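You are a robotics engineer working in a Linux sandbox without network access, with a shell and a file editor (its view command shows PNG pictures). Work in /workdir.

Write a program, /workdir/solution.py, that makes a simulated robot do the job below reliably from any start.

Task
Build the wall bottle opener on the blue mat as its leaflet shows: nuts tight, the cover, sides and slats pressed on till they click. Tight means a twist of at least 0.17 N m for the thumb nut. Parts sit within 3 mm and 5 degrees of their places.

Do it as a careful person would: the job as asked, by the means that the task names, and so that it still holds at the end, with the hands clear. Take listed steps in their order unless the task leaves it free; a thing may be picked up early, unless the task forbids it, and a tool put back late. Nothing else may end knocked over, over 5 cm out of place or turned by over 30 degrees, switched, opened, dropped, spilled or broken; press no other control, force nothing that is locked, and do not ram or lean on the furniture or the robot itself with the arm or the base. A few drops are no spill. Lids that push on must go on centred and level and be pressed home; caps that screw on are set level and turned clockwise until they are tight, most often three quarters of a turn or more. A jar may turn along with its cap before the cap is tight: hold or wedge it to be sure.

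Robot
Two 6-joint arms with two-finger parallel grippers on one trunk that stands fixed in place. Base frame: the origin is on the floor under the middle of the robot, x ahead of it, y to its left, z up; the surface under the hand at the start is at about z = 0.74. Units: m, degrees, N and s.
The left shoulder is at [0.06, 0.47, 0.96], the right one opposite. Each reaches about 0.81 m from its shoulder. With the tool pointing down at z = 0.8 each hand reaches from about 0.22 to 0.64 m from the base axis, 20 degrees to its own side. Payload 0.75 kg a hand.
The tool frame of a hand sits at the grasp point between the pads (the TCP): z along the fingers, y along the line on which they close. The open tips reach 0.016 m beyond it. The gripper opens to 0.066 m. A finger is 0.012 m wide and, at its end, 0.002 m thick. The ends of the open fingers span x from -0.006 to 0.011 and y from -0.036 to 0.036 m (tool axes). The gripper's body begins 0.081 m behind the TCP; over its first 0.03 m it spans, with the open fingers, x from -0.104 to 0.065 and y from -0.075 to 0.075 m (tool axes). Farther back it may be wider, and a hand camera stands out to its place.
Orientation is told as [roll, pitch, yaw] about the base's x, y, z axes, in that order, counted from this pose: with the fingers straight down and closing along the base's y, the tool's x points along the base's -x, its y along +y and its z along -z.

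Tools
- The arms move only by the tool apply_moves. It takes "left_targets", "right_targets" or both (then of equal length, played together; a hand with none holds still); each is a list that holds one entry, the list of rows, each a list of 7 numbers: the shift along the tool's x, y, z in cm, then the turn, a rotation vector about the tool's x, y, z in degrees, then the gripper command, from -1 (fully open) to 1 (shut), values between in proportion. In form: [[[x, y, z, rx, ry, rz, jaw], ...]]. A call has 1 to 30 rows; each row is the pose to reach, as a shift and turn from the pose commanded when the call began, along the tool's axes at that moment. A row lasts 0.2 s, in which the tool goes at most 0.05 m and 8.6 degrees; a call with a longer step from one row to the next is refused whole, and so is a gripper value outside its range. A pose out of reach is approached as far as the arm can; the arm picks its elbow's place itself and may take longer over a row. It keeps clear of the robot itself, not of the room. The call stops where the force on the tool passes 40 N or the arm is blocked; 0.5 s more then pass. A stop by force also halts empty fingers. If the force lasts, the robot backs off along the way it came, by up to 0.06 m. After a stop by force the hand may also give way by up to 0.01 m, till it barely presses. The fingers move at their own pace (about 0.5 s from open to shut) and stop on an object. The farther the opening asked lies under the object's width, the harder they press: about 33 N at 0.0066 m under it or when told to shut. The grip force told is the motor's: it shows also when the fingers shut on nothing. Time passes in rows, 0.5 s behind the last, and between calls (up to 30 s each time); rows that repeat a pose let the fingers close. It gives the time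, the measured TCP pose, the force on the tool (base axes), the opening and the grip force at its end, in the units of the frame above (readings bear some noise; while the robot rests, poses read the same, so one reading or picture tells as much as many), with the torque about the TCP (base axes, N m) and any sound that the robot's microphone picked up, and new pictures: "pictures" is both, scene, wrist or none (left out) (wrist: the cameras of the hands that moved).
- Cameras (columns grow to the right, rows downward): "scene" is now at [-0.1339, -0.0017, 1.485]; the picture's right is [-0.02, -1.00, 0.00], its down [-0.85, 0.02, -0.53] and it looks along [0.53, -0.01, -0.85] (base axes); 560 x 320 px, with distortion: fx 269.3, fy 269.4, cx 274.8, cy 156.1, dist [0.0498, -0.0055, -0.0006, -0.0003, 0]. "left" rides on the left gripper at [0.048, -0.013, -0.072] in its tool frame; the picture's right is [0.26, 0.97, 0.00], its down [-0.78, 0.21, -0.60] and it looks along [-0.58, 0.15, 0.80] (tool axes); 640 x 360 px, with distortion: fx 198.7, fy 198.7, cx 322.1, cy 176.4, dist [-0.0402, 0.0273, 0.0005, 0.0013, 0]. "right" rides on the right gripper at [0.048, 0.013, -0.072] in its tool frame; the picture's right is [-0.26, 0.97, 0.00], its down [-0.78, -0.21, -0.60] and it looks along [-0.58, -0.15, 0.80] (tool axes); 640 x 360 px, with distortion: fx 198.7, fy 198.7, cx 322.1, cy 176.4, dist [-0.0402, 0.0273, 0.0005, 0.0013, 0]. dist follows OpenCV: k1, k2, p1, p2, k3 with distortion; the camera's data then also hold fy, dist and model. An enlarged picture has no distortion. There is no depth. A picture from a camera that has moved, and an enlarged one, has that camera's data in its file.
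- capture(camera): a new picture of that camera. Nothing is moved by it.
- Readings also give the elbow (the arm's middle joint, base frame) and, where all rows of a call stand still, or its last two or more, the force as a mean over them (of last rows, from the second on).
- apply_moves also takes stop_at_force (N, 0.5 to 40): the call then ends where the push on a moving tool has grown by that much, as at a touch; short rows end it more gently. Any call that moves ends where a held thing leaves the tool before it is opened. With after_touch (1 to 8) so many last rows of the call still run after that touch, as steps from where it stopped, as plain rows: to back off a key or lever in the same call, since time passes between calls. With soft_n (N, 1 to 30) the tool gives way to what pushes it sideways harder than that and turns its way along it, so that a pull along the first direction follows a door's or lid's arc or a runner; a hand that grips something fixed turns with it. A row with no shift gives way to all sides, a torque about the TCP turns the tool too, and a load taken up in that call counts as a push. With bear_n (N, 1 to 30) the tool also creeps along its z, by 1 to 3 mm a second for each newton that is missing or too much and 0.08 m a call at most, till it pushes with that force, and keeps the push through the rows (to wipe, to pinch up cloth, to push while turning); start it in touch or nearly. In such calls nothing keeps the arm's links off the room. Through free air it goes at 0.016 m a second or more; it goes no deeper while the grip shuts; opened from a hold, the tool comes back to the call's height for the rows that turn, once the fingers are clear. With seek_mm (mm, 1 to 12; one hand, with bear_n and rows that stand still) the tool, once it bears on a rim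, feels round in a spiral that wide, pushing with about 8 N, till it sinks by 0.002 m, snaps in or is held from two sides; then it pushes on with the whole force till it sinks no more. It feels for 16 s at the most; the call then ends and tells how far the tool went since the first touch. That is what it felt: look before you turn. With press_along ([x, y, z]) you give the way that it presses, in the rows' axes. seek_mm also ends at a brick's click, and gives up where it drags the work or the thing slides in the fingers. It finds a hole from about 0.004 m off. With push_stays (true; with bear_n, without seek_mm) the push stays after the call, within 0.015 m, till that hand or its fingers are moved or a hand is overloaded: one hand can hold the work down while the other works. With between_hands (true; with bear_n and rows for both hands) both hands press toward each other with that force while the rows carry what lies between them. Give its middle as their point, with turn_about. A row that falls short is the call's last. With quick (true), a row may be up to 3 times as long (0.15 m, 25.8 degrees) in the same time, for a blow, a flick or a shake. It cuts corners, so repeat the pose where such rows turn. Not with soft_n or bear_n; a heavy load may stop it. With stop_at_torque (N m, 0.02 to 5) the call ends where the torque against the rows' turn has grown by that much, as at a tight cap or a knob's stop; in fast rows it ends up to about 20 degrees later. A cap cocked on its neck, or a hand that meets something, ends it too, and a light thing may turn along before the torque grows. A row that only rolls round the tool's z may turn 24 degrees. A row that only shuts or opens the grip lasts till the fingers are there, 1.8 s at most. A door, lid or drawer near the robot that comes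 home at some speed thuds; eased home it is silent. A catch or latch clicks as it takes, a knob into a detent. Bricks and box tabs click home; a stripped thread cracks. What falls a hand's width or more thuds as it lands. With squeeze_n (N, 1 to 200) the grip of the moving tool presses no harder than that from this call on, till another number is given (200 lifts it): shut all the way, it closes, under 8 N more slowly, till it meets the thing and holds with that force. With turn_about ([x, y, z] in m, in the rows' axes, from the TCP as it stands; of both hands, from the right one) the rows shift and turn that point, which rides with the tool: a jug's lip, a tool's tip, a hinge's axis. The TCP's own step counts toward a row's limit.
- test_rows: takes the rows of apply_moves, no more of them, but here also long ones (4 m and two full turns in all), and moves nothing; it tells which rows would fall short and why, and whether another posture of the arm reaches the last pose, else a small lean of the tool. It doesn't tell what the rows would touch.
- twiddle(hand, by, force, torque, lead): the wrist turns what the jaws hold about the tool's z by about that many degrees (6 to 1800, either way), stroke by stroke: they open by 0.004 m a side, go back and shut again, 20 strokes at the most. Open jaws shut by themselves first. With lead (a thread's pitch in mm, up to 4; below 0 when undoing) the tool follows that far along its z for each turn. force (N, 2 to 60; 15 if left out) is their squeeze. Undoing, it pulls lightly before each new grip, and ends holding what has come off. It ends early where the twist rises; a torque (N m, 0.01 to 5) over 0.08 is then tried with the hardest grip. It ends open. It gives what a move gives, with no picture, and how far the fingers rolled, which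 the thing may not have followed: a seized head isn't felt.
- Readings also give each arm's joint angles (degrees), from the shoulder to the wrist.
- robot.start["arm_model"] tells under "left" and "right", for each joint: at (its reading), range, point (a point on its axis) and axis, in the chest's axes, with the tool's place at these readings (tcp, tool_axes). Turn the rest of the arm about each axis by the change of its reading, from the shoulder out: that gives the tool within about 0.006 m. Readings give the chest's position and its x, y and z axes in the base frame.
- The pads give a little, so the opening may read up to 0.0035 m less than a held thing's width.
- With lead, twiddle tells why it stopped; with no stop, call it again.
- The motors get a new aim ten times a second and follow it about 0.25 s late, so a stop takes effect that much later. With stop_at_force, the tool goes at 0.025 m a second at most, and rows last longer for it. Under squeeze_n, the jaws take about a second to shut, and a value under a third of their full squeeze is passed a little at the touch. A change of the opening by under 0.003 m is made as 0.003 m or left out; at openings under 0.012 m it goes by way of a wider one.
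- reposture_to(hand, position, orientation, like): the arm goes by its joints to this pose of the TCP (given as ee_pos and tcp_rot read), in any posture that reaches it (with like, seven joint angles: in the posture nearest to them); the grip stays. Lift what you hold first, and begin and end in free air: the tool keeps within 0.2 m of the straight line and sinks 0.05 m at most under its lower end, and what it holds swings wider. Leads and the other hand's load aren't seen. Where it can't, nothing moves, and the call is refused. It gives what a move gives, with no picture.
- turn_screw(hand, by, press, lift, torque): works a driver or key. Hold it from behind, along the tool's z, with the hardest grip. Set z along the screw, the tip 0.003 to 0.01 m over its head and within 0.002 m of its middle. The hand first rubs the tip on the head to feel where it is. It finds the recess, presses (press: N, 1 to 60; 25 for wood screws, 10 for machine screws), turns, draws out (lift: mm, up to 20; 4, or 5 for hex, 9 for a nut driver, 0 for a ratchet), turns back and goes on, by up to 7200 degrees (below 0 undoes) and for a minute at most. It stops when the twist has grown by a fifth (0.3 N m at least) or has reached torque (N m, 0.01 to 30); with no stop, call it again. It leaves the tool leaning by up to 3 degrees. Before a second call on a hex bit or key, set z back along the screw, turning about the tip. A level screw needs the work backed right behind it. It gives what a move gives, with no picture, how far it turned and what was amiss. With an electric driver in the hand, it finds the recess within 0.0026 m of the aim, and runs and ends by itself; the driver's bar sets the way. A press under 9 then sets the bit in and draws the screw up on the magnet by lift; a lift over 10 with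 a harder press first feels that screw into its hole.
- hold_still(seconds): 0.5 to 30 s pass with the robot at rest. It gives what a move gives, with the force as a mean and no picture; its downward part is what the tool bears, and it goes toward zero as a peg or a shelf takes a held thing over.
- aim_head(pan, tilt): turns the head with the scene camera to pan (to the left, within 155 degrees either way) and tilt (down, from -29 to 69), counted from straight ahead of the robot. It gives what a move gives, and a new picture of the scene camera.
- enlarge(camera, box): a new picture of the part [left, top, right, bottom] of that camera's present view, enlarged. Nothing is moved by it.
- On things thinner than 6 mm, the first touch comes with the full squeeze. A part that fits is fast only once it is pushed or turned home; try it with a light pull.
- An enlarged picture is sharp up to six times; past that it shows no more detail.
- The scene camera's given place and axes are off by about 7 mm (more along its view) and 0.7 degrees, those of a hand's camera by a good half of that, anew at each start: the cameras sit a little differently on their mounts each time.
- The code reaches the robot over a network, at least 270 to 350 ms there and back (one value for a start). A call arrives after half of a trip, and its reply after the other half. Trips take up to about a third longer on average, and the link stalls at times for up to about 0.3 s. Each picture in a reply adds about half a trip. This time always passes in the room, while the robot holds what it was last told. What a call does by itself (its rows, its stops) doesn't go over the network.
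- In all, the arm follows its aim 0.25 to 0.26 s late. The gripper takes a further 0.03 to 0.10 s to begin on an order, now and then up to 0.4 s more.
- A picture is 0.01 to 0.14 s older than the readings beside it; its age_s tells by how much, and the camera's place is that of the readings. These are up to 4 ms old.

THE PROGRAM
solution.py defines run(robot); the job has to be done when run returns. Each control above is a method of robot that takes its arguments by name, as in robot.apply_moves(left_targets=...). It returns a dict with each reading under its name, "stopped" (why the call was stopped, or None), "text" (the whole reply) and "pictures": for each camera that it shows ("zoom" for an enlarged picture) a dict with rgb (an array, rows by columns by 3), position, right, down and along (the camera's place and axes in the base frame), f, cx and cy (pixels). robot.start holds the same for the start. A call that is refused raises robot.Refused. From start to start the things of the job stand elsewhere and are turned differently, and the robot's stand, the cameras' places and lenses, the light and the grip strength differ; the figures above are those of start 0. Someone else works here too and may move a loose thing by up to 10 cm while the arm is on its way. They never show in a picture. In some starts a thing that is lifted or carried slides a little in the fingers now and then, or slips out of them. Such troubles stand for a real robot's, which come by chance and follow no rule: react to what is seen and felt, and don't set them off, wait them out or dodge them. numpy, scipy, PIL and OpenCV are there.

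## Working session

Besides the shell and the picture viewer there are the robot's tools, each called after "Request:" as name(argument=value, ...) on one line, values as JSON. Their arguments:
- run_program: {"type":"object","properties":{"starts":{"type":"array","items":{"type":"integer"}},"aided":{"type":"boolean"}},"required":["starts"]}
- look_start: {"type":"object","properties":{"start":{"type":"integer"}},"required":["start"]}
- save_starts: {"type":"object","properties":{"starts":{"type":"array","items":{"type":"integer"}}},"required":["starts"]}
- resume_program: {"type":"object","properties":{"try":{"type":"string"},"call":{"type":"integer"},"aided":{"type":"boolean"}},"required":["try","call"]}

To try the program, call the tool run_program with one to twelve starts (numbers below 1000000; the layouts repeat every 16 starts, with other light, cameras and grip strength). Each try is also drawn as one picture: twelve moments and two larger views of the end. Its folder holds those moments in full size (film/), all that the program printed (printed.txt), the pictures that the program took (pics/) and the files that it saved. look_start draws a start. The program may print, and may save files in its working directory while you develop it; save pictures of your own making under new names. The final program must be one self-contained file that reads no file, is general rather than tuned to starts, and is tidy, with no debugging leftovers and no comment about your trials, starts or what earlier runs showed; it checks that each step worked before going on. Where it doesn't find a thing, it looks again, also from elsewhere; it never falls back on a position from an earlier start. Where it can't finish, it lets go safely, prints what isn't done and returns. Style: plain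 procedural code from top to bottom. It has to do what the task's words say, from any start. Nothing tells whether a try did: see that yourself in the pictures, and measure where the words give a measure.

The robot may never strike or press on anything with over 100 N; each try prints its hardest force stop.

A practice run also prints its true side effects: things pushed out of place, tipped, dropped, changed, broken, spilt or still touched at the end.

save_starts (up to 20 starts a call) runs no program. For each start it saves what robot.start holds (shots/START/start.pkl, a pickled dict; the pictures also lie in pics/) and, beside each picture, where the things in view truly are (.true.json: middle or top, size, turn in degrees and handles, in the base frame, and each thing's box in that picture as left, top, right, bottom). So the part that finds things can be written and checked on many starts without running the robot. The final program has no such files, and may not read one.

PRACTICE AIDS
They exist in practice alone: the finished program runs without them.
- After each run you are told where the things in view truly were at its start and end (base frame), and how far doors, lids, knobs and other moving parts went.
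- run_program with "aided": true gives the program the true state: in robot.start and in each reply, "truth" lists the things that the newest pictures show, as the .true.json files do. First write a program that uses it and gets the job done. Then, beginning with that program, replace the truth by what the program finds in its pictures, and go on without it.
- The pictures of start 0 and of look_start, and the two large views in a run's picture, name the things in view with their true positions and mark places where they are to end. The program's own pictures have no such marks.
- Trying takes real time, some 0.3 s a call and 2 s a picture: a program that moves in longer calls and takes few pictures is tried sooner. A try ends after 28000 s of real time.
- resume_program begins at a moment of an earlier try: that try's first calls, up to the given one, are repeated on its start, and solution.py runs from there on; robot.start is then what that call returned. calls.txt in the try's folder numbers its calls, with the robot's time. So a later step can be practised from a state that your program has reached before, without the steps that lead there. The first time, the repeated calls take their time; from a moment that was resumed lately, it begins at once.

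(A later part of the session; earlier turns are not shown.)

Request:
run_program(starts=[128,130,132,133,134,136,138,139,140,141,142,143])

```text
start 128: the program ran to its end; ended at 748 s after 388 calls; force stops 0; side effects: none; picture: runs/043_start128/film.png
truly, at the start (base frame, m): back board middle [0.535, 0.04, 0.766], turned -90.0 degrees; pale plinth middle [0.32, 0.185, 0.757], turned -90.0 degrees; cast opener middle [0.394, 0.183, 0.762], turned -89.0 degrees; crate bottom middle [0.413, 0.04, 0.771], turned -90.0 degrees; magnet slug middle [0.259, 0.128, 0.75], turned -24.0 degrees; thumb nut middle [0.632, 0.212, 0.75], turned -102.0 degrees; crate side middle [0.313, 0.04, 0.777], turned -90.0 degrees; crate slat middle [0.358, -0.044, 0.757], turned -86.0 degrees; thumb nut middle [0.525, 0.255, 0.75], turned -102.0 degrees; crate side middle [0.363, 0.04, 0.777], turned -90.0 degrees; crate slat middle [0.36, -0.14, 0.757], turned -90.0 degrees; magnet cover middle [0.601, -0.193, 0.753], turned 38.0 degrees; end panel middle [0.505, 0.304, 0.874], turned 0.0 degrees; end panel middle [0.505, 0.368, 0.874], turned 0.0 degrees; long divider middle [0.335, 0.407, 0.786], turned -90.0 degrees; short divider middle [0.505, 0.433, 0.781], turned 0.0 degrees
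truly, at the end (base frame, m): back board middle [0.535, 0.04, 0.766], turned -90.0 degrees; pale plinth middle [0.535, 0.13, 0.767], turned -90.0 degrees; cast opener middle [0.425, 0.16, 0.762], turned -47.0 degrees; crate bottom middle [0.413, 0.04, 0.771], turned -90.0 degrees; magnet slug middle [0.259, 0.128, 0.75], turned -24.0 degrees; thumb nut middle [0.632, 0.212, 0.75], turned -102.0 degrees; crate side middle [0.313, 0.04, 0.777], turned -90.0 degrees; crate slat middle [0.358, -0.044, 0.757], turned -86.0 degrees; thumb nut middle [0.525, 0.255, 0.75], turned -102.0 degrees; crate side middle [0.363, 0.04, 0.777], turned -90.0 degrees; crate slat middle [0.36, -0.14, 0.757], turned -90.0 degrees; magnet cover middle [0.601, -0.193, 0.753], turned 38.0 degrees; long divider middle [0.335, 0.407, 0.786], turned -90.0 degrees; end panel middle [0.505, 0.368, 0.874], turned 0.0 degrees; end panel middle [0.505, 0.304, 0.874], turned 0.0 degrees; short divider middle [0.505, 0.433, 0.781], turned 0.0 degrees
Not done: opener, nut, nut, slug, cover, bottom, side, side, slat, slat

start 130: the program ran to its end; ended at 1443 s after 842 calls; force stops 0; side effects: none; picture: runs/043_start130/film.png
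truly, at the start (base frame, m): back board middle [0.585, 0.04, 0.766], turned -90.0 degrees; pale plinth middle [0.37, 0.185, 0.757], turned -90.0 degrees; cast opener middle [0.467, 0.163, 0.762], turned -55.0 degrees; crate bottom middle [0.463, 0.04, 0.771], turned -90.0 degrees; magnet slug middle [0.613, -0.174, 0.75], turned 7.0 degrees; thumb nut middle [0.501, 0.043, 0.75], turned 69.0 degrees; crate side middle [0.363, 0.04, 0.777], turned -90.0 degrees; crate slat middle [0.412, -0.079, 0.757], turned -97.0 degrees; thumb nut middle [0.508, 0.255, 0.75], turned -148.0 degrees; crate side middle [0.413, 0.04, 0.777], turned -90.0 degrees; crate slat middle [0.412, -0.135, 0.757], turned -90.0 degrees; magnet cover middle [0.673, -0.207, 0.753], turned -135.0 degrees; end panel middle [0.555, 0.304, 0.874], turned 0.0 degrees; long divider middle [0.385, 0.407, 0.786], turned -90.0 degrees; end panel middle [0.555, 0.368, 0.874], turned 0.0 degrees; short divider middle [0.555, 0.433, 0.781], turned 0.0 degrees
truly, at the end (base frame, m): back board middle [0.588, 0.038, 0.766], turned -92.0 degrees; pale plinth middle [0.591, 0.128, 0.767], turned -92.0 degrees; cast opener middle [0.591, 0.128, 0.782], turned -91.0 degrees; crate bottom middle [0.584, -0.109, 0.778], turned 178.0 degrees; thumb nut middle [0.591, 0.173, 0.787], turned 14.0 degrees; crate side middle [0.627, -0.071, 0.783], turned -92.0 degrees; crate slat middle [0.584, -0.099, 0.809], turned -91.0 degrees; thumb nut middle [0.589, 0.083, 0.787], turned 54.0 degrees; crate side middle [0.541, -0.069, 0.783], turned -92.0 degrees; crate slat middle [0.585, -0.041, 0.809], turned -91.0 degrees; magnet cover middle [0.587, 0.022, 0.775], turned -87.0 degrees; long divider middle [0.385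, 0.407, 0.786], turned -90.0 degrees; end panel middle [0.555, 0.368, 0.874], turned 0.0 degrees; end panel middle [0.555, 0.304, 0.874], turned 0.0 degrees; short divider middle [0.555, 0.433, 0.781], turned 0.0 degrees; handle bar middle [0.345, 0.698, 0.761], turned -90.0 degrees
The bottle opener is built.

start 132: the program ran to its end; ended at 1597 s after 908 calls; force stops 0; side effects: none; picture: runs/043_start132/film.png
truly, at the start (base frame, m): back board middle [0.571, -0.033, 0.766], turned -93.0 degrees; pale plinth middle [0.37, 0.135, 0.757], turned -90.0 degrees; cast opener middle [0.453, 0.135, 0.762], turned -90.0 degrees; crate bottom middle [0.463, -0.01, 0.771], turned -90.0 degrees; magnet slug middle [0.423, -0.243, 0.75], turned -46.0 degrees; thumb nut middle [0.52, 0.181, 0.75], turned 158.0 degrees; crate side middle [0.363, -0.01, 0.777], turned -90.0 degrees; crate slat middle [0.413, -0.102, 0.757], turned -84.0 degrees; thumb nut middle [0.661, 0.188, 0.75], turned -49.0 degrees; crate side middle [0.413, -0.01, 0.777], turned -90.0 degrees; crate slat middle [0.412, -0.185, 0.757], turned -90.0 degrees; magnet cover middle [0.561, -0.251, 0.753], turned -58.0 degrees; end panel middle [0.555, 0.254, 0.874], turned 0.0 degrees; long divider middle [0.385, 0.357, 0.786], turned -90.0 degrees; end panel middle [0.555, 0.318, 0.874], turned 0.0 degrees
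truly, at the end (base frame, m): back board middle [0.576, -0.011, 0.766], turned -86.0 degrees; pale plinth middle [0.57, 0.078, 0.767], turned -86.0 degrees; cast opener middle [0.57, 0.078, 0.782], turned -86.0 degrees; crate bottom middle [0.586, -0.157, 0.778], turned -176.0 degrees; thumb nut middle [0.573, 0.034, 0.787], turned -15.0 degrees; crate side middle [0.541, -0.122, 0.783], turned -86.0 degrees; crate slat middle [0.586, -0.148, 0.809], turned -86.0 degrees; thumb nut middle [0.566, 0.124, 0.787], turned -161.0 degrees; crate side middle [0.627, -0.116, 0.783], turned -86.0 degrees; crate slat middle [0.582, -0.09, 0.809], turned -86.0 degrees; magnet cover middle [0.577, -0.027, 0.775], turned 3.0 degrees; long divider middle [0.385, 0.357, 0.786], turned -90.0 degrees; handle bar middle [0.345, 0.648, 0.761], turned -90.0 degrees; end panel middle [0.555, 0.318, 0.874], turned 0.0 degrees; top rail middle [0.4, 0.648, 0.757], turned -90.0 degrees; end panel middle [0.555, 0.254, 0.874], turned 0.0 degrees
The bottle opener is built.

start 133: the program ran to its end; ended at 1281 s after 704 calls; force stops 0; side effects: none; picture: runs/043_start133/film.png
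truly, at the start (base frame, m): back board middle [0.585, 0.14, 0.766], turned -90.0 degrees; pale plinth middle [0.37, 0.285, 0.757], turned -90.0 degrees; cast opener middle [0.44, 0.283, 0.762], turned -92.0 degrees; crate bottom middle [0.463, 0.14, 0.771], turned -90.0 degrees; magnet slug middle [0.324, 0.1, 0.75], turned 155.0 degrees; thumb nut middle [0.54, 0.353, 0.75], turned 86.0 degrees; crate side middle [0.363, 0.14, 0.777], turned -90.0 degrees; crate slat middle [0.413, 0.029, 0.757], turned -86.0 degrees; thumb nut middle [0.656, 0.35, 0.75], turned 89.0 degrees; crate side middle [0.413, 0.14, 0.777], turned -90.0 degrees; crate slat middle [0.412, -0.035, 0.757], turned -90.0 degrees; magnet cover middle [0.516, -0.097, 0.753], turned -53.0 degrees; end panel middle [0.555, 0.404, 0.874], turned 0.0 degrees; end panel middle [0.555, 0.468, 0.874], turned 0.0 degrees; long divider middle [0.385, 0.507, 0.786], turned -90.0 degrees; short divider middle [0.555, 0.533, 0.781], turned 0.0 degrees
truly, at the end (base frame, m): back board middle [0.583, 0.143, 0.766], turned -91.0 degrees; pale plinth middle [0.585, 0.233, 0.767], turned 89.0 degrees; cast opener middle [0.585, 0.233, 0.782], turned -91.0 degrees; thumb nut middle [0.584, 0.188, 0.787], turned -63.0 degrees; crate side middle [0.539, 0.035, 0.783], turned -90.0 degrees; crate slat middle [0.581, 0.006, 0.809], turned -91.0 degrees; thumb nut middle [0.585, 0.278, 0.787], turned 35.0 degrees; crate side middle [0.625, 0.034, 0.783], turned -91.0 degrees; crate slat middle [0.582, 0.064, 0.809], turned -90.0 degrees; magnet cover middle [0.583, 0.127, 0.775], turned 25.0 degrees; long divider middle [0.385, 0.507, 0.786], turned -90.0 degrees; end panel middle [0.555, 0.404, 0.874],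 turned 0.0 degrees; end panel middle [0.555, 0.468, 0.874], turned 0.0 degrees; short divider middle [0.555, 0.533, 0.781], turned 0.0 degrees; short divider middle [0.555, 0.593, 0.781], turned 0.0 degrees
The bottle opener is built.

start 134: the program ran to its end; ended at 1178 s after 667 calls; force stops 0; side effects: none; picture: runs/043_start134/film.png
truly, at the start (base frame, m): back board middle [0.535, 0.04, 0.766], turned -90.0 degrees; pale plinth middle [0.32, 0.185, 0.757], turned -90.0 degrees; cast opener middle [0.397, 0.186, 0.762], turned -90.0 degrees; crate bottom middle [0.413, 0.04, 0.771], turned -90.0 degrees; magnet slug middle [0.274, -0.068, 0.75], turned -101.0 degrees; thumb nut middle [0.551, 0.249, 0.75], turned 125.0 degrees; crate side middle [0.313, 0.04, 0.777], turned -90.0 degrees; crate slat middle [0.363, -0.065, 0.757], turned -90.0 degrees; thumb nut middle [0.453, 0.105, 0.751], turned 7.0 degrees; crate side middle [0.363, 0.04, 0.777], turned -90.0 degrees; crate slat middle [0.358, -0.126, 0.757], turned -91.0 degrees; magnet cover middle [0.571, -0.213, 0.753], turned -80.0 degrees; end panel middle [0.505, 0.304, 0.874], turned 0.0 degrees; end panel middle [0.505, 0.368, 0.874], turned 0.0 degrees; long divider middle [0.335, 0.407, 0.786], turned -90.0 degrees; short divider middle [0.505, 0.433, 0.781], turned 0.0 degrees
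truly, at the end (base frame, m): back board middle [0.537, 0.041, 0.766], turned -90.0 degrees; pale plinth middle [0.538, 0.131, 0.767], turned 89.0 degrees; cast opener middle [0.538, 0.131, 0.782], turned -91.0 degrees; crate bottom middle [0.536, -0.106, 0.778], turned 180.0 degrees; thumb nut middle [0.538, 0.176, 0.787], turned 67.0 degrees; crate side middle [0.493, -0.066, 0.783], turned -91.0 degrees; crate slat middle [0.535, -0.096, 0.809], turned -91.0 degrees; thumb nut middle [0.537, 0.086, 0.787], turned -83.0 degrees; crate side middle [0.579, -0.067, 0.783], turned -91.0 degrees; crate slat middle [0.536, -0.038, 0.809], turned -91.0 degrees; magnet cover middle [0.536, 0.025, 0.775], turned -25.0 degrees; long divider middle [0.335, 0.407, 0.786], turned -90.0 degrees; end panel middle [0.505, 0.368, 0.874], turned 0.0 degrees; end panel middle [0.505, 0.304, 0.874], turned 0.0 degrees; short divider middle [0.505, 0.433, 0.781], turned 0.0 degrees; short divider middle [0.505, 0.493, 0.781], turned 0.0 degrees
The bottle opener is built.

start 136: the program ran to its end; ended at 1325 s after 583 calls; force stops 0; side effects: none; picture: runs/043_start136/film.png
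truly, at the start (base frame, m): back board middle [0.535, 0.14, 0.766], turned -90.0 degrees; pale plinth middle [0.32, 0.285, 0.757], turned -90.0 degrees; cast opener middle [0.388, 0.266, 0.762], turned -85.0 degrees; crate bottom middle [0.413, 0.14, 0.771], turned -90.0 degrees; magnet slug middle [0.51, -0.077, 0.75], turned -80.0 degrees; thumb nut middle [0.265, 0.128, 0.75], turned -154.0 degrees; crate side middle [0.313, 0.14, 0.777], turned -90.0 degrees; crate slat middle [0.363, 0.023, 0.757], turned -85.0 degrees; thumb nut middle [0.575, 0.356, 0.75], turned 55.0 degrees; crate side middle [0.363, 0.14, 0.777], turned -90.0 degrees; crate slat middle [0.359, -0.044, 0.757], turned -88.0 degrees; magnet cover middle [0.574, -0.09, 0.753], turned 66.0 degrees; end panel middle [0.505, 0.404, 0.874], turned 0.0 degrees; end panel middle [0.505, 0.468, 0.874], turned 0.0 degrees; long divider middle [0.335, 0.507, 0.786], turned -90.0 degrees; short divider middle [0.505, 0.533, 0.781], turned 0.0 degrees
truly, at the end (base frame, m): back board middle [0.536, 0.142, 0.766], turned -90.0 degrees; pale plinth middle [0.535, 0.232, 0.767], turned 90.0 degrees; cast opener middle [0.535, 0.231, 0.782], turned -90.0 degrees; crate bottom middle [0.413, 0.14, 0.771], turned -90.0 degrees; magnet slug middle [0.515, -0.078, 0.753], turned -78.0 degrees; thumb nut middle [0.536, 0.187, 0.787], turned -70.0 degrees; crate side middle [0.313, 0.14, 0.777], turned -90.0 degrees; crate slat middle [0.363, 0.023, 0.757], turned -85.0 degrees; thumb nut middle [0.535, 0.277, 0.787], turned -16.0 degrees; crate side middle [0.363, 0.14, 0.777], turned -90.0 degrees; crate slat middle [0.359, -0.044, 0.757], turned -88.0 degrees; magnet cover middle [0.628, -0.076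, 0.753], turned 82.0 degrees; long divider middle [0.335, 0.507, 0.786], turned -90.0 degrees; end panel middle [0.505, 0.404, 0.874], turned 0.0 degrees; end panel middle [0.505, 0.468, 0.874], turned 0.0 degrees; short divider middle [0.505, 0.533, 0.781], turned 0.0 degrees
Not done: slug, cover, bottom, side, side, slat, slat

start 138: the program ran to its end; ended at 1436 s after 781 calls; force stops 0; side effects: none; picture: runs/043_start138/film.png
truly, at the start (base frame, m): back board middle [0.542, 0.032, 0.766], turned 96.0 degrees; pale plinth middle [0.32, 0.185, 0.757], turned -90.0 degrees; cast opener middle [0.403, 0.185, 0.762], turned -90.0 degrees; crate bottom middle [0.413, 0.04, 0.771], turned -90.0 degrees; magnet slug middle [0.362, -0.198, 0.75], turned -90.0 degrees; thumb nut middle [0.533, 0.255, 0.75], turned 90.0 degrees; crate side middle [0.313, 0.04, 0.777], turned -90.0 degrees; crate slat middle [0.362, -0.06, 0.757], turned -92.0 degrees; thumb nut middle [0.584, 0.249, 0.75], turned -9.0 degrees; crate side middle [0.363, 0.04, 0.777], turned -90.0 degrees; crate slat middle [0.359, -0.137, 0.757], turned -94.0 degrees; magnet cover middle [0.592, -0.193, 0.753], turned 177.0 degrees; end panel middle [0.505, 0.304, 0.874], turned 0.0 degrees; end panel middle [0.505, 0.368, 0.874], turned 0.0 degrees; long divider middle [0.335, 0.407, 0.786], turned -90.0 degrees; short divider middle [0.505, 0.433, 0.781], turned 0.0 degrees
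truly, at the end (base frame, m): back board middle [0.533, 0.039, 0.766], turned 91.0 degrees; pale plinth middle [0.536, -0.051, 0.767], turned -88.0 degrees; cast opener middle [0.535, -0.051, 0.782], turned 92.0 degrees; crate bottom middle [0.53, 0.186, 0.778], turned 1.0 degrees; thumb nut middle [0.536, -0.096, 0.787], turned -138.0 degrees; crate side middle [0.573, 0.148, 0.783], turned -89.0 degrees; crate slat middle [0.529, 0.176, 0.809], turned -89.0 degrees; thumb nut middle [0.534, -0.006, 0.787], turned -138.0 degrees; crate side middle [0.487, 0.146, 0.783], turned -89.0 degrees; crate slat middle [0.531, 0.118, 0.809], turned -88.0 degrees; magnet cover middle [0.532, 0.055, 0.775], turned 172.0 degrees; long divider middle [0.335, 0.407, 0.786], turned -90.0 degrees; end panel middle [0.505, 0.368, 0.874], turned 0.0 degrees; end panel middle [0.505, 0.304, 0.874], turned 0.0 degrees; short divider middle [0.505, 0.433, 0.781], turned 0.0 degrees; short divider middle [0.505, 0.493, 0.781], turned 0.0 degrees
The bottle opener is built.

start 139: the program ran to its end; ended at 1298 s after 713 calls; force stops 0; side effects: none; picture: runs/043_start139/film.png
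truly, at the start (base frame, m): back board middle [0.535, 0.14, 0.766], turned -90.0 degrees; pale plinth middle [0.32, 0.285, 0.757], turned -90.0 degrees; cast opener middle [0.384, 0.267, 0.762], turned -91.0 degrees; crate bottom middle [0.413, 0.14, 0.771], turned -90.0 degrees; magnet slug middle [0.591, -0.093, 0.75], turned -132.0 degrees; thumb nut middle [0.647, 0.33, 0.75], turned -170.0 degrees; crate side middle [0.313, 0.14, 0.777], turned -90.0 degrees; crate slat middle [0.363, 0.055, 0.757], turned -92.0 degrees; thumb nut middle [0.545, 0.362, 0.75], turned 158.0 degrees; crate side middle [0.363, 0.14, 0.777], turned -90.0 degrees; crate slat middle [0.367, -0.033, 0.757], turned -90.0 degrees; magnet cover middle [0.535, -0.1, 0.753], turned -133.0 degrees; end panel middle [0.505, 0.404, 0.874], turned 0.0 degrees; end panel middle [0.505, 0.468, 0.874], turned 0.0 degrees; long divider middle [0.335, 0.507, 0.786], turned -90.0 degrees; short divider middle [0.505, 0.533, 0.781], turned 0.0 degrees
truly, at the end (base frame, m): back board middle [0.534, 0.143, 0.766], turned -91.0 degrees; pale plinth middle [0.535, 0.233, 0.767], turned 88.0 degrees; cast opener middle [0.535, 0.233, 0.782], turned -92.0 degrees; thumb nut middle [0.534, 0.188, 0.787], turned 66.0 degrees; crate side middle [0.489, 0.035, 0.783], turned 89.0 degrees; crate slat middle [0.532, 0.006, 0.809], turned -91.0 degrees; thumb nut middle [0.536, 0.277, 0.787], turned 109.0 degrees; crate side middle [0.575, 0.034, 0.783], turned -91.0 degrees; crate slat middle [0.532, 0.064, 0.809], turned -91.0 degrees; magnet cover middle [0.533, 0.127, 0.775], turned -13.0 degrees; long divider middle [0.335, 0.507, 0.786], turned -90.0 degrees; end panel middle [0.505, 0.404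, 0.874], turned 0.0 degrees; end panel middle [0.505, 0.468, 0.874], turned 0.0 degrees; short divider middle [0.505, 0.533, 0.781], turned 0.0 degrees; short divider middle [0.505, 0.593, 0.781], turned 0.0 degrees
The bottle opener is built.

start 140: the program ran to its end; ended at 1575 s after 879 calls; force stops 0; side effects: none; picture: runs/043_start140/film.png
truly, at the start (base frame, m): back board middle [0.561, -0.073, 0.766], turned -91.0 degrees; pale plinth middle [0.32, 0.085, 0.757], turned -90.0 degrees; cast opener middle [0.426, 0.084, 0.762], turned -19.0 degrees; crate bottom middle [0.413, -0.06, 0.771], turned -90.0 degrees; magnet slug middle [0.463, -0.114, 0.752], turned 91.0 degrees; thumb nut middle [0.656, 0.174, 0.75], turned 96.0 degrees; crate side middle [0.313, -0.06, 0.777], turned -90.0 degrees; crate slat middle [0.363, -0.165, 0.757], turned -90.0 degrees; thumb nut middle [0.56, 0.142, 0.75], turned 36.0 degrees; crate side middle [0.363, -0.06, 0.777], turned -90.0 degrees; crate slat middle [0.363, -0.235, 0.757], turned -90.0 degrees; magnet cover middle [0.493, -0.304, 0.753], turned -120.0 degrees; end panel middle [0.505, 0.205, 0.874], turned 0.0 degrees; long divider middle [0.335, 0.308, 0.786], turned -90.0 degrees; end panel middle [0.505, 0.268, 0.874], turned 0.0 degrees; short divider middle [0.505, 0.333, 0.781], turned 0.0 degrees
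truly, at the end (base frame, m): back board middle [0.525, -0.061, 0.766], turned -86.0 degrees; pale plinth middle [0.518, 0.029, 0.767], turned -86.0 degrees; cast opener middle [0.519, 0.029, 0.782], turned -86.0 degrees; crate bottom middle [0.536, -0.208, 0.778], turned -176.0 degrees; magnet slug middle [0.526, -0.078, 0.772], turned 118.0 degrees; thumb nut middle [0.515, 0.073, 0.787], turned -40.0 degrees; crate side middle [0.49, -0.172, 0.783], turned -86.0 degrees; crate slat middle [0.535, -0.198, 0.809], turned 94.0 degrees; thumb nut middle [0.521, -0.016, 0.787], turned -76.0 degrees; crate side middle [0.575, -0.166, 0.783], turned -86.0 degrees; crate slat middle [0.53, -0.14, 0.809], turned 94.0 degrees; magnet cover middle [0.526, -0.077, 0.775], turned -164.0 degrees; long divider middle [0.335, 0.308, 0.786], turned -90.0 degrees; handle bar middle [0.295, 0.598, 0.761], turned -90.0 degrees; top rail middle [0.35, 0.598, 0.757], turned -90.0 degrees; end panel middle [0.505, 0.268, 0.874], turned 0.0 degrees
The bottle opener is built.

start 141: the program ran to its end; ended at 1177 s after 625 calls; force stops 0; side effects: none; picture: runs/043_start141/film.png
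truly, at the start (base frame, m): back board middle [0.535, 0.04, 0.766], turned -90.0 degrees; pale plinth middle [0.32, 0.185, 0.757], turned -90.0 degrees; cast opener middle [0.399, 0.166, 0.762], turned -89.0 degrees; crate bottom middle [0.413, 0.04, 0.771], turned -90.0 degrees; magnet slug middle [0.363, -0.197, 0.75], turned 6.0 degrees; thumb nut middle [0.513, 0.255, 0.75], turned 122.0 degrees; crate side middle [0.313, 0.04, 0.777], turned -90.0 degrees; crate slat middle [0.361, -0.074, 0.757], turned -91.0 degrees; thumb nut middle [0.621, 0.256, 0.75], turned 96.0 degrees; crate side middle [0.363, 0.04, 0.777], turned -90.0 degrees; crate slat middle [0.363, -0.135, 0.757], turned -90.0 degrees; magnet cover middle [0.522, -0.182, 0.753], turned 179.0 degrees; end panel middle [0.505, 0.304, 0.874], turned 0.0 degrees; end panel middle [0.505, 0.368, 0.874], turned 0.0 degrees; long divider middle [0.335, 0.407, 0.786], turned -90.0 degrees; short divider middle [0.505, 0.433, 0.781], turned 0.0 degrees
truly, at the end (base frame, m): back board middle [0.529, 0.042, 0.766], turned -90.0 degrees; pale plinth middle [0.529, 0.132, 0.767], turned 90.0 degrees; cast opener middle [0.529, 0.132, 0.782], turned -90.0 degrees; crate bottom middle [0.529, -0.105, 0.778], turned -180.0 degrees; thumb nut middle [0.529, 0.087, 0.787], turned -21.0 degrees; crate side middle [0.486, -0.066, 0.783], turned -90.0 degrees; crate slat middle [0.529, -0.095, 0.809], turned -90.0 degrees; thumb nut middle [0.528, 0.177, 0.787], turned 34.0 degrees; crate side middle [0.572, -0.066, 0.783], turned -90.0 degrees; crate slat middle [0.529, -0.037, 0.809], turned -90.0 degrees; magnet cover middle [0.529, 0.026, 0.775], turned -119.0 degrees; long divider middle [0.335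, 0.407, 0.786], turned -90.0 degrees; end panel middle [0.505, 0.368, 0.874], turned 0.0 degrees; end panel middle [0.505, 0.304, 0.874], turned 0.0 degrees; short divider middle [0.505, 0.433, 0.781], turned 0.0 degrees; short divider middle [0.505, 0.493, 0.781], turned 0.0 degrees
The bottle opener is built.

start 142: the program ran to its end; ended at 1409 s after 756 calls; force stops 0; side effects: none; picture: runs/043_start142/film.png
truly, at the start (base frame, m): back board middle [0.535, 0.04, 0.766], turned -90.0 degrees; pale plinth middle [0.32, 0.185, 0.757], turned -90.0 degrees; cast opener middle [0.395, 0.173, 0.762], turned -103.0 degrees; crate bottom middle [0.413, 0.04, 0.771], turned -90.0 degrees; magnet slug middle [0.355, -0.197, 0.75], turned -122.0 degrees; thumb nut middle [0.503, 0.261, 0.75], turned 108.0 degrees; crate side middle [0.313, 0.04, 0.777], turned -90.0 degrees; crate slat middle [0.363, -0.052, 0.757], turned -86.0 degrees; thumb nut middle [0.68, 0.319, 0.75], turned -52.0 degrees; crate side middle [0.363, 0.04, 0.777], turned -90.0 degrees; crate slat middle [0.359, -0.105, 0.757], turned -90.0 degrees; magnet cover middle [0.599, -0.174, 0.753], turned -32.0 degrees; end panel middle [0.505, 0.304, 0.874], turned 0.0 degrees; end panel middle [0.505, 0.368, 0.874], turned 0.0 degrees; long divider middle [0.335, 0.407, 0.786], turned -90.0 degrees; short divider middle [0.505, 0.433, 0.781], turned 0.0 degrees
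truly, at the end (base frame, m): back board middle [0.534, 0.04, 0.766], turned -90.0 degrees; pale plinth middle [0.534, 0.131, 0.767], turned -90.0 degrees; cast opener middle [0.534, 0.131, 0.782], turned -90.0 degrees; crate bottom middle [0.535, -0.107, 0.778], turned -180.0 degrees; thumb nut middle [0.534, 0.085, 0.787], turned -48.0 degrees; crate side middle [0.491, -0.068, 0.783], turned -90.0 degrees; crate slat middle [0.534, -0.039, 0.809], turned -89.0 degrees; thumb nut middle [0.534, 0.175, 0.787], turned -100.0 degrees; crate side middle [0.577, -0.068, 0.783], turned -90.0 degrees; crate slat middle [0.534, -0.097, 0.809], turned 90.0 degrees; magnet cover middle [0.534, 0.024, 0.775], turned 23.0 degrees; long divider middle [0.335, 0.407, 0.786], turned -90.0 degrees; end panel middle [0.505, 0.368, 0.874], turned 0.0 degrees; end panel middle [0.505, 0.304, 0.874], turned 0.0 degrees; short divider middle [0.505, 0.433, 0.781], turned 0.0 degrees; short divider middle [0.505, 0.493, 0.781], turned 0.0 degrees
The bottle opener is built.

start 143: the program ran to its end; ended at 1187 s after 671 calls; force stops 0; side effects: none; picture: runs/043_start143/film.png
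truly, at the start (base frame, m): back board middle [0.535, -0.01, 0.766], turned -90.0 degrees; pale plinth middle [0.315, 0.135, 0.757], turned -90.0 degrees; cast opener middle [0.393, 0.135, 0.762], turned -91.0 degrees; crate bottom middle [0.413, -0.01, 0.771], turned -90.0 degrees; magnet slug middle [0.45, -0.063, 0.751], turned 165.0 degrees; thumb nut middle [0.514, 0.201, 0.75], turned 90.0 degrees; crate side middle [0.313, -0.01, 0.777], turned -90.0 degrees; crate slat middle [0.36, -0.104, 0.757], turned -80.0 degrees; thumb nut middle [0.573, 0.201, 0.75], turned 88.0 degrees; crate side middle [0.363, -0.01, 0.777], turned -90.0 degrees; crate slat middle [0.363, -0.185, 0.757], turned -90.0 degrees; magnet cover middle [0.484, -0.229, 0.753], turned 35.0 degrees; end panel middle [0.505, 0.254, 0.874], turned 0.0 degrees; end panel middle [0.505, 0.318, 0.874], turned 0.0 degrees; long divider middle [0.335, 0.357, 0.786], turned -90.0 degrees; short divider middle [0.505, 0.383, 0.781], turned 0.0 degrees
truly, at the end (base frame, m): back board middle [0.536, -0.008, 0.766], turned -90.0 degrees; pale plinth middle [0.536, 0.082, 0.767], turned -90.0 degrees; cast opener middle [0.535, 0.083, 0.782], turned -90.0 degrees; crate bottom middle [0.535, -0.155, 0.778], turned 180.0 degrees; thumb nut middle [0.536, 0.037, 0.787], turned -48.0 degrees; crate side middle [0.492, -0.116, 0.783], turned -91.0 degrees; crate slat middle [0.535, -0.145, 0.809], turned -90.0 degrees; thumb nut middle [0.536, 0.127, 0.787], turned 30.0 degrees; crate side middle [0.578, -0.116, 0.783], turned -91.0 degrees; crate slat middle [0.536, -0.087, 0.809], turned 90.0 degrees; magnet cover middle [0.536, -0.024, 0.775], turned -10.0 degrees; long divider middle [0.335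, 0.357, 0.786], turned -90.0 degrees; end panel middle [0.505, 0.318, 0.874], turned 0.0 degrees; end panel middle [0.505, 0.254, 0.874], turned 0.0 degrees; handle bar middle [0.295, 0.648, 0.761], turned -90.0 degrees; short divider middle [0.505, 0.443, 0.781], turned 0.0 degrees
The bottle opener is built.
```

```bash
cd /workdir; cmp solution.py final.py && echo same; cp final.py final_043.py; ls runs/043_start128 runs/043_start128/film; ls runs/043_start128/pics | wc -l; ls runs/043_start128/pics | head -8; sed -n '55,130p' runs/043_start128/calls.txt | cut -c1-200 | awk '{printf "%s; ", $0} END{print ""}'
```

```text
same
runs/043_start128:
calls.txt
film
film.png
pics
printed.txt
solution.py

runs/043_start128/film:
00_0s.png
01_49s.png
02_87s.png
03_144s.png
04_202s.png
05_276s.png
06_349s.png
07_445s.png
08_518s.png
09_586s.png
10_654s.png
11_748s.png
322
000_left.json
000_left.png
000_right.json
000_right.png
000_scene.json
000_scene.png
003_scene.json
003_scene.png
55 111.5 s apply_moves; 56 113.2 s apply_moves; 57 115.1 s apply_moves; 58 117.5 s apply_moves; 59 121.8 s apply_moves; 60 122.1 s capture; 61 122.6 s enlarge; 62 125.8 s apply_moves; 63 126.8 s apply_moves; 64 127.2 s capture; 65 127.7 s enlarge; 66 129.4 s apply_moves; 67 130.8 s apply_moves; 68 132.2 s apply_moves; 69 133.7 s apply_moves; 70 135.2 s apply_moves; 71 136.7 s apply_moves; 72 138.1 s apply_moves; 73 139.5 s apply_moves; 74 141.0 s apply_moves; 75 142.4 s apply_moves; 76 143.9 s apply_moves; 77 145.5 s apply_moves; 78 147.1 s apply_moves; 79 148.8 s apply_moves; 80 149.1 s capture; 81 149.6 s enlarge; 82 151.3 s apply_moves; 83 153.6 s apply_moves; 84 155.9 s apply_moves; 85 156.2 s capture; 86 156.7 s enlarge; 87 160.9 s apply_moves; 88 161.3 s capture; 89 161.8 s enlarge; 90 164.2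 s apply_moves; 91 165.8 s apply_moves; 92 167.3 s apply_moves; 93 169.6 s apply_moves; 94 171.8 s apply_moves; 95 177.2 s apply_moves; 96 178.5 s apply_moves; 97 178.9 s capture; 98 179.4 s enlarge; 99 179.9 s enlarge; 100 180.4 s enlarge; 101 180.9 s enlarge; 102 191.6 s apply_moves; 103 191.9 s capture; 104 192.4 s enlarge; 105 194.6 s apply_moves; 106 196.2 s apply_moves; 107 197.6 s apply_moves; 108 199.3 s apply_moves; 109 200.9 s apply_moves; 110 202.3 s apply_moves; 111 204.8 s apply_moves; 112 210.1 s apply_moves; 113 211.5 s apply_moves; 114 211.8 s capture; 115 212.3 s enlarge; 116 212.8 s enlarge; 117 213.3 s enlarge; 118 213.8 s enlarge; 119 224.7 s apply_moves; 120 225.9 s apply_moves; 121 226.2 s capture; 122 226.8 s enlarge; 123 228.9 s apply_moves; 124 230.6 s apply_moves; 125 232.3 s apply_moves; 126 233.9 s apply_moves; 127 235.6 s apply_moves; 128 238.0 s apply_moves; 129 240.5 s apply_moves; 130 246.0 s apply_moves; 
```

View /workdir/runs/043_start128/film.png

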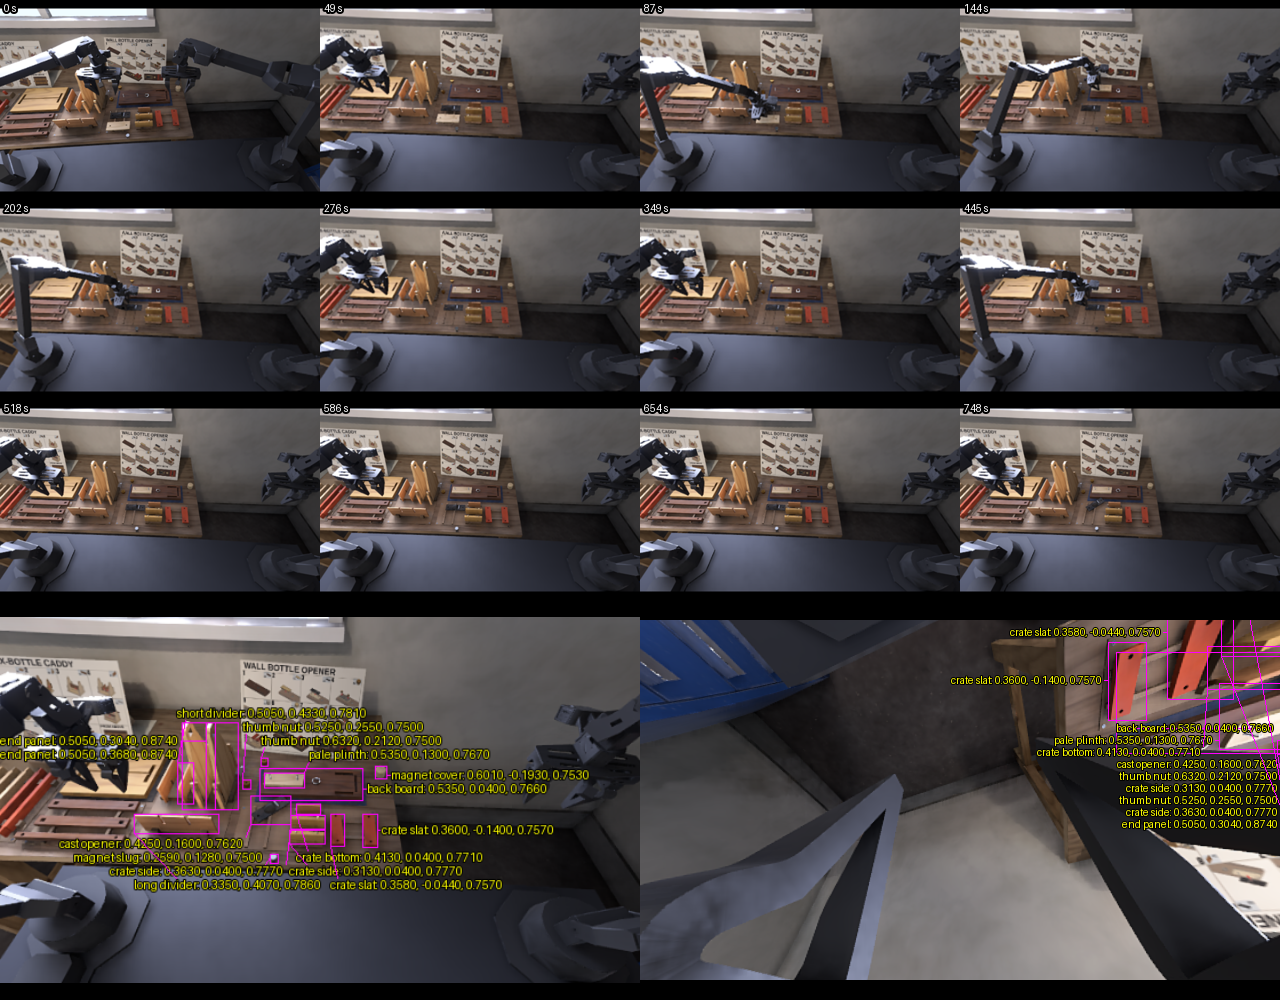

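View /workdir/runs/043_start136/film.png

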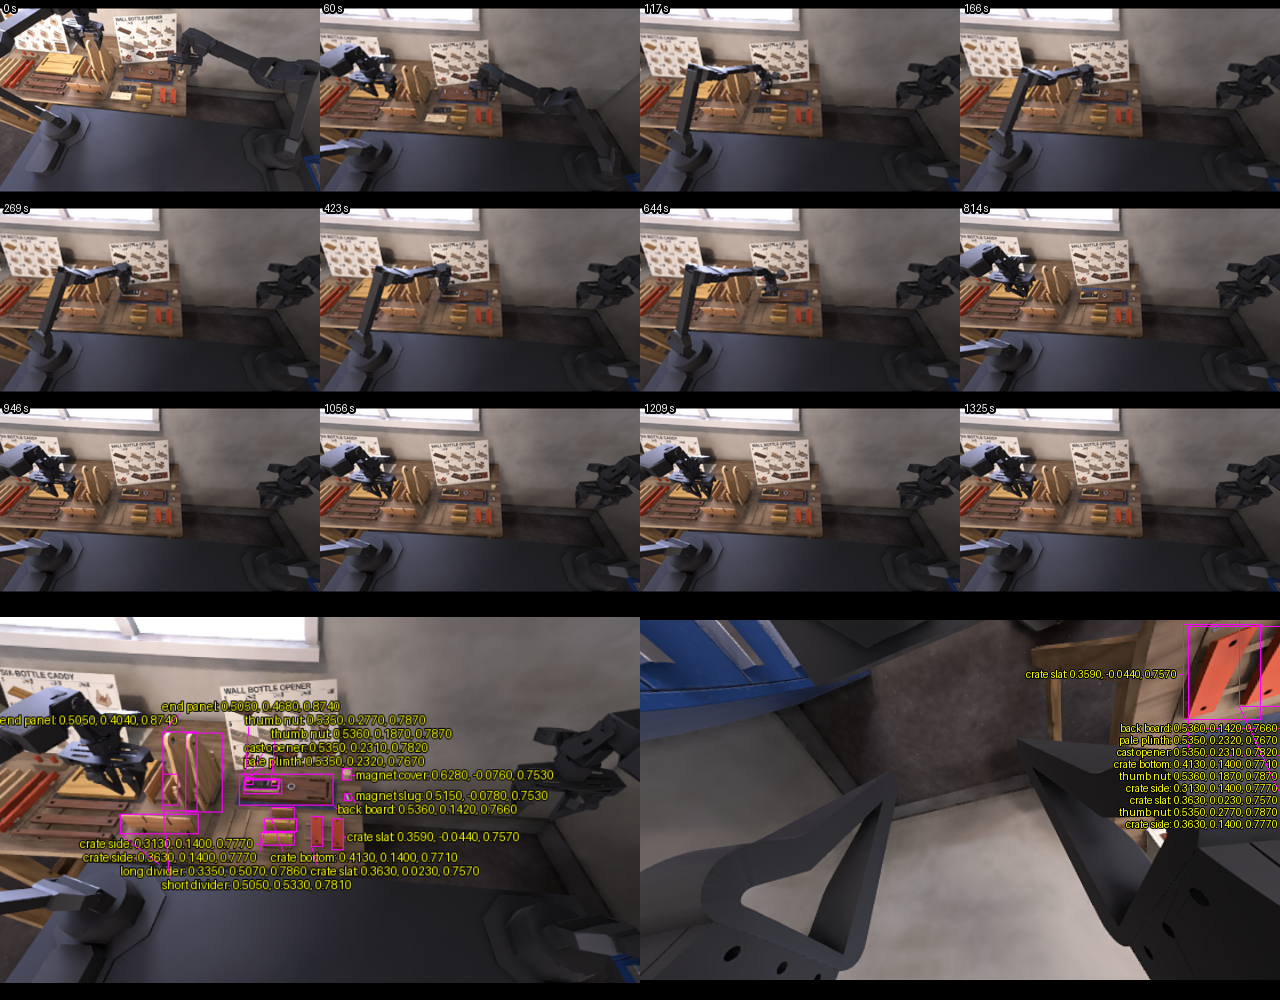

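```bash
cd /workdir; export PYTHONPATH=.:$PYTHONPATH OMP_NUM_THREADS=1; cat mont.py; ls runs/043_start128/pics | grep png | grep -v 'scene\|zoom' | tr '\n' ' '; echo; awk 'NR>=130' runs/043_start128/calls.txt | awk '{printf "%s", ($4=="apply_moves"?"m":($4=="capture"?" c"$1:($4=="enlarge"?"e":"R")))} END{print ""}'; ls runs/043_start136/pics | grep png | grep -v 'scene\|zoom' | tr '\n' ' ' | tail -c 700;  echo; awk 'NR>=420' runs/043_start136/calls.txt | awk '{printf "%s", ($4=="apply_moves"?"m":($4=="capture"?" c"$1:($4=="enlarge"?"e":"R")))} END{print ""}'
```

```text
import sys,cv2,numpy as np
def mont(files,out,cols=2,scale=1.0,gamma=1.0):
    ims=[]
    for f in files:
        im=cv2.imread(f) if isinstance(f,str) else f
        if scale!=1: im=cv2.resize(im,None,fx=scale,fy=scale,interpolation=cv2.INTER_CUBIC if scale>1 else cv2.INTER_AREA)
        if gamma!=1: im=(255*(im/255.)**gamma).astype(np.uint8)
        if isinstance(f,str): cv2.putText(im,f.split('/')[-1][:-4],(4,14),0,0.45,(0,255,0),1)
        ims.append(im)
    h=max(i.shape[0] for i in ims);w=max(i.shape[1] for i in ims)
    rows=(len(ims)+cols-1)//cols
    M=np.zeros((rows*h,cols*w,3),np.uint8)
    for k,i in enumerate(ims):
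        M[k//cols*h:k//cols*h+i.shape[0],k%cols*w:k%cols*w+i.shape[1]]=i
    cv2.imwrite(out,M)
if __name__=='__main__':
    mont(sys.argv[5:],sys.argv[1],int(sys.argv[2]),float(sys.argv[3]),float(sys.argv[4]))
000_left.png 000_right.png 012_left.png 015_left.png 019_left.png 021_left.png 024_left.png 031_right.png 034_right.png 038_right.png 040_right.png 043_right.png 047_left.png 065_left.png 074_left.png 078_left.png 097_left.png 103_left.png 106_left.png 124_left.png 144_left.png 164_left.png 180_left.png 201_left.png 223_left.png 243_left.png 261_left.png 278_left.png 296_left.png 314_left.png 335_left.png 351_left.png 369_left.png 385_left.png 400_left.png 417_left.png 
mm c132eeeemm c139emmmmmmm c148eeeem c154emmmmmmmmmm c166eeeemm c173emmmmmmmmmmm c186eeeemm c193emmmmmmmmmmm c206eeeem c212emmmmmmmm c222eeeemm c229emmmmmmm c238eeeemm c245emmmmmmmmm c256eeeem c262emmmmmmmm c272eeeemm c279emmmmmmmmmmm c292eeeemm c299emmmmmm c307eeeemm c314emmmmmmmmm c325eeeem c331emmmmmmmm c341eeeem c347emmmmmm c355eeeemm c362emmmmmmmmm c373eeeem c379emmmmmmmm
 088_left.png 097_left.png 101_left.png 109_left.png 115_left.png 119_left.png 127_left.png 131_left.png 138_left.png 151_left.png 155_left.png 178_left.png 200_left.png 223_left.png 244_left.png 266_left.png 274_left.png 278_left.png 283_left.png 292_left.png 296_left.png 301_left.png 315_left.png 321_left.png 344_left.png 365_left.png 387_left.png 408_left.png 429_left.png 437_left.png 440_left.png 444_left.png 464_right.png 468_right.png 478_right.png 490_right.png 496_left.png 511_left.png 520_left.png 526_right.png 537_left.png 548_right.png 559_right.png 570_right.png 580_left.png 582_left.png 584_left.png 586_left.png 589_left.png 592_left.png 603_right.png 614_right.png 625_left.png 
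m c421em c424eeeemm c431emm c435eeeemm c442emmm c447mmmmmmmmmmmmmm c462m c464eeeemm c471emmmm c477emm c481eeeemm c488emm c492eeeemm c499emm c503eeeemm c510emm c514eeeemm c521emm c525eeeem c531m c533m c535m c537mm c540m c542emm c546eeeemm c553emm c557eeeemm c564emm c568eeeemm c575emm c579eeee
```

```bash
cd /workdir; export PYTHONPATH=.:$PYTHONPATH OMP_NUM_THREADS=1; P=runs/043_start128/pics; python3 mont.py v/x.png 3 0.66 0.8 $P/106_left.png $P/124_left.png $P/144_left.png $P/164_left.png $P/180_left.png $P/201_left.png $P/223_left.png $P/243_left.png $P/296_left.png $P/351_left.png $P/400_left.png $P/417_left.png; P=runs/043_start136/pics; python3 mont.py v/y.png 3 0.66 0.8 $P/468_right.png $P/478_right.png $P/490_right.png $P/496_left.png $P/511_left.png $P/520_left.png $P/526_right.png $P/537_left.png $P/548_right.png $P/559_right.png $P/570_right.png $P/603_right.png;  P=runs/043_start136/pics; ls $P | grep png | awk -F_ '$1>=440 && $1<=500' | tr '\n' ' '
```

```text
440_left.png 441_zoom.png 444_left.png 445_zoom.png 457_scene.png 458_zoom.png 459_zoom.png 460_zoom.png 461_zoom.png 464_right.png 465_zoom.png 468_right.png 469_zoom.png 471_scene.png 472_zoom.png 473_zoom.png 474_zoom.png 475_zoom.png 478_right.png 479_zoom.png 483_scene.png 484_zoom.png 485_zoom.png 486_zoom.png 487_zoom.png 490_right.png 491_zoom.png 496_left.png 
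```

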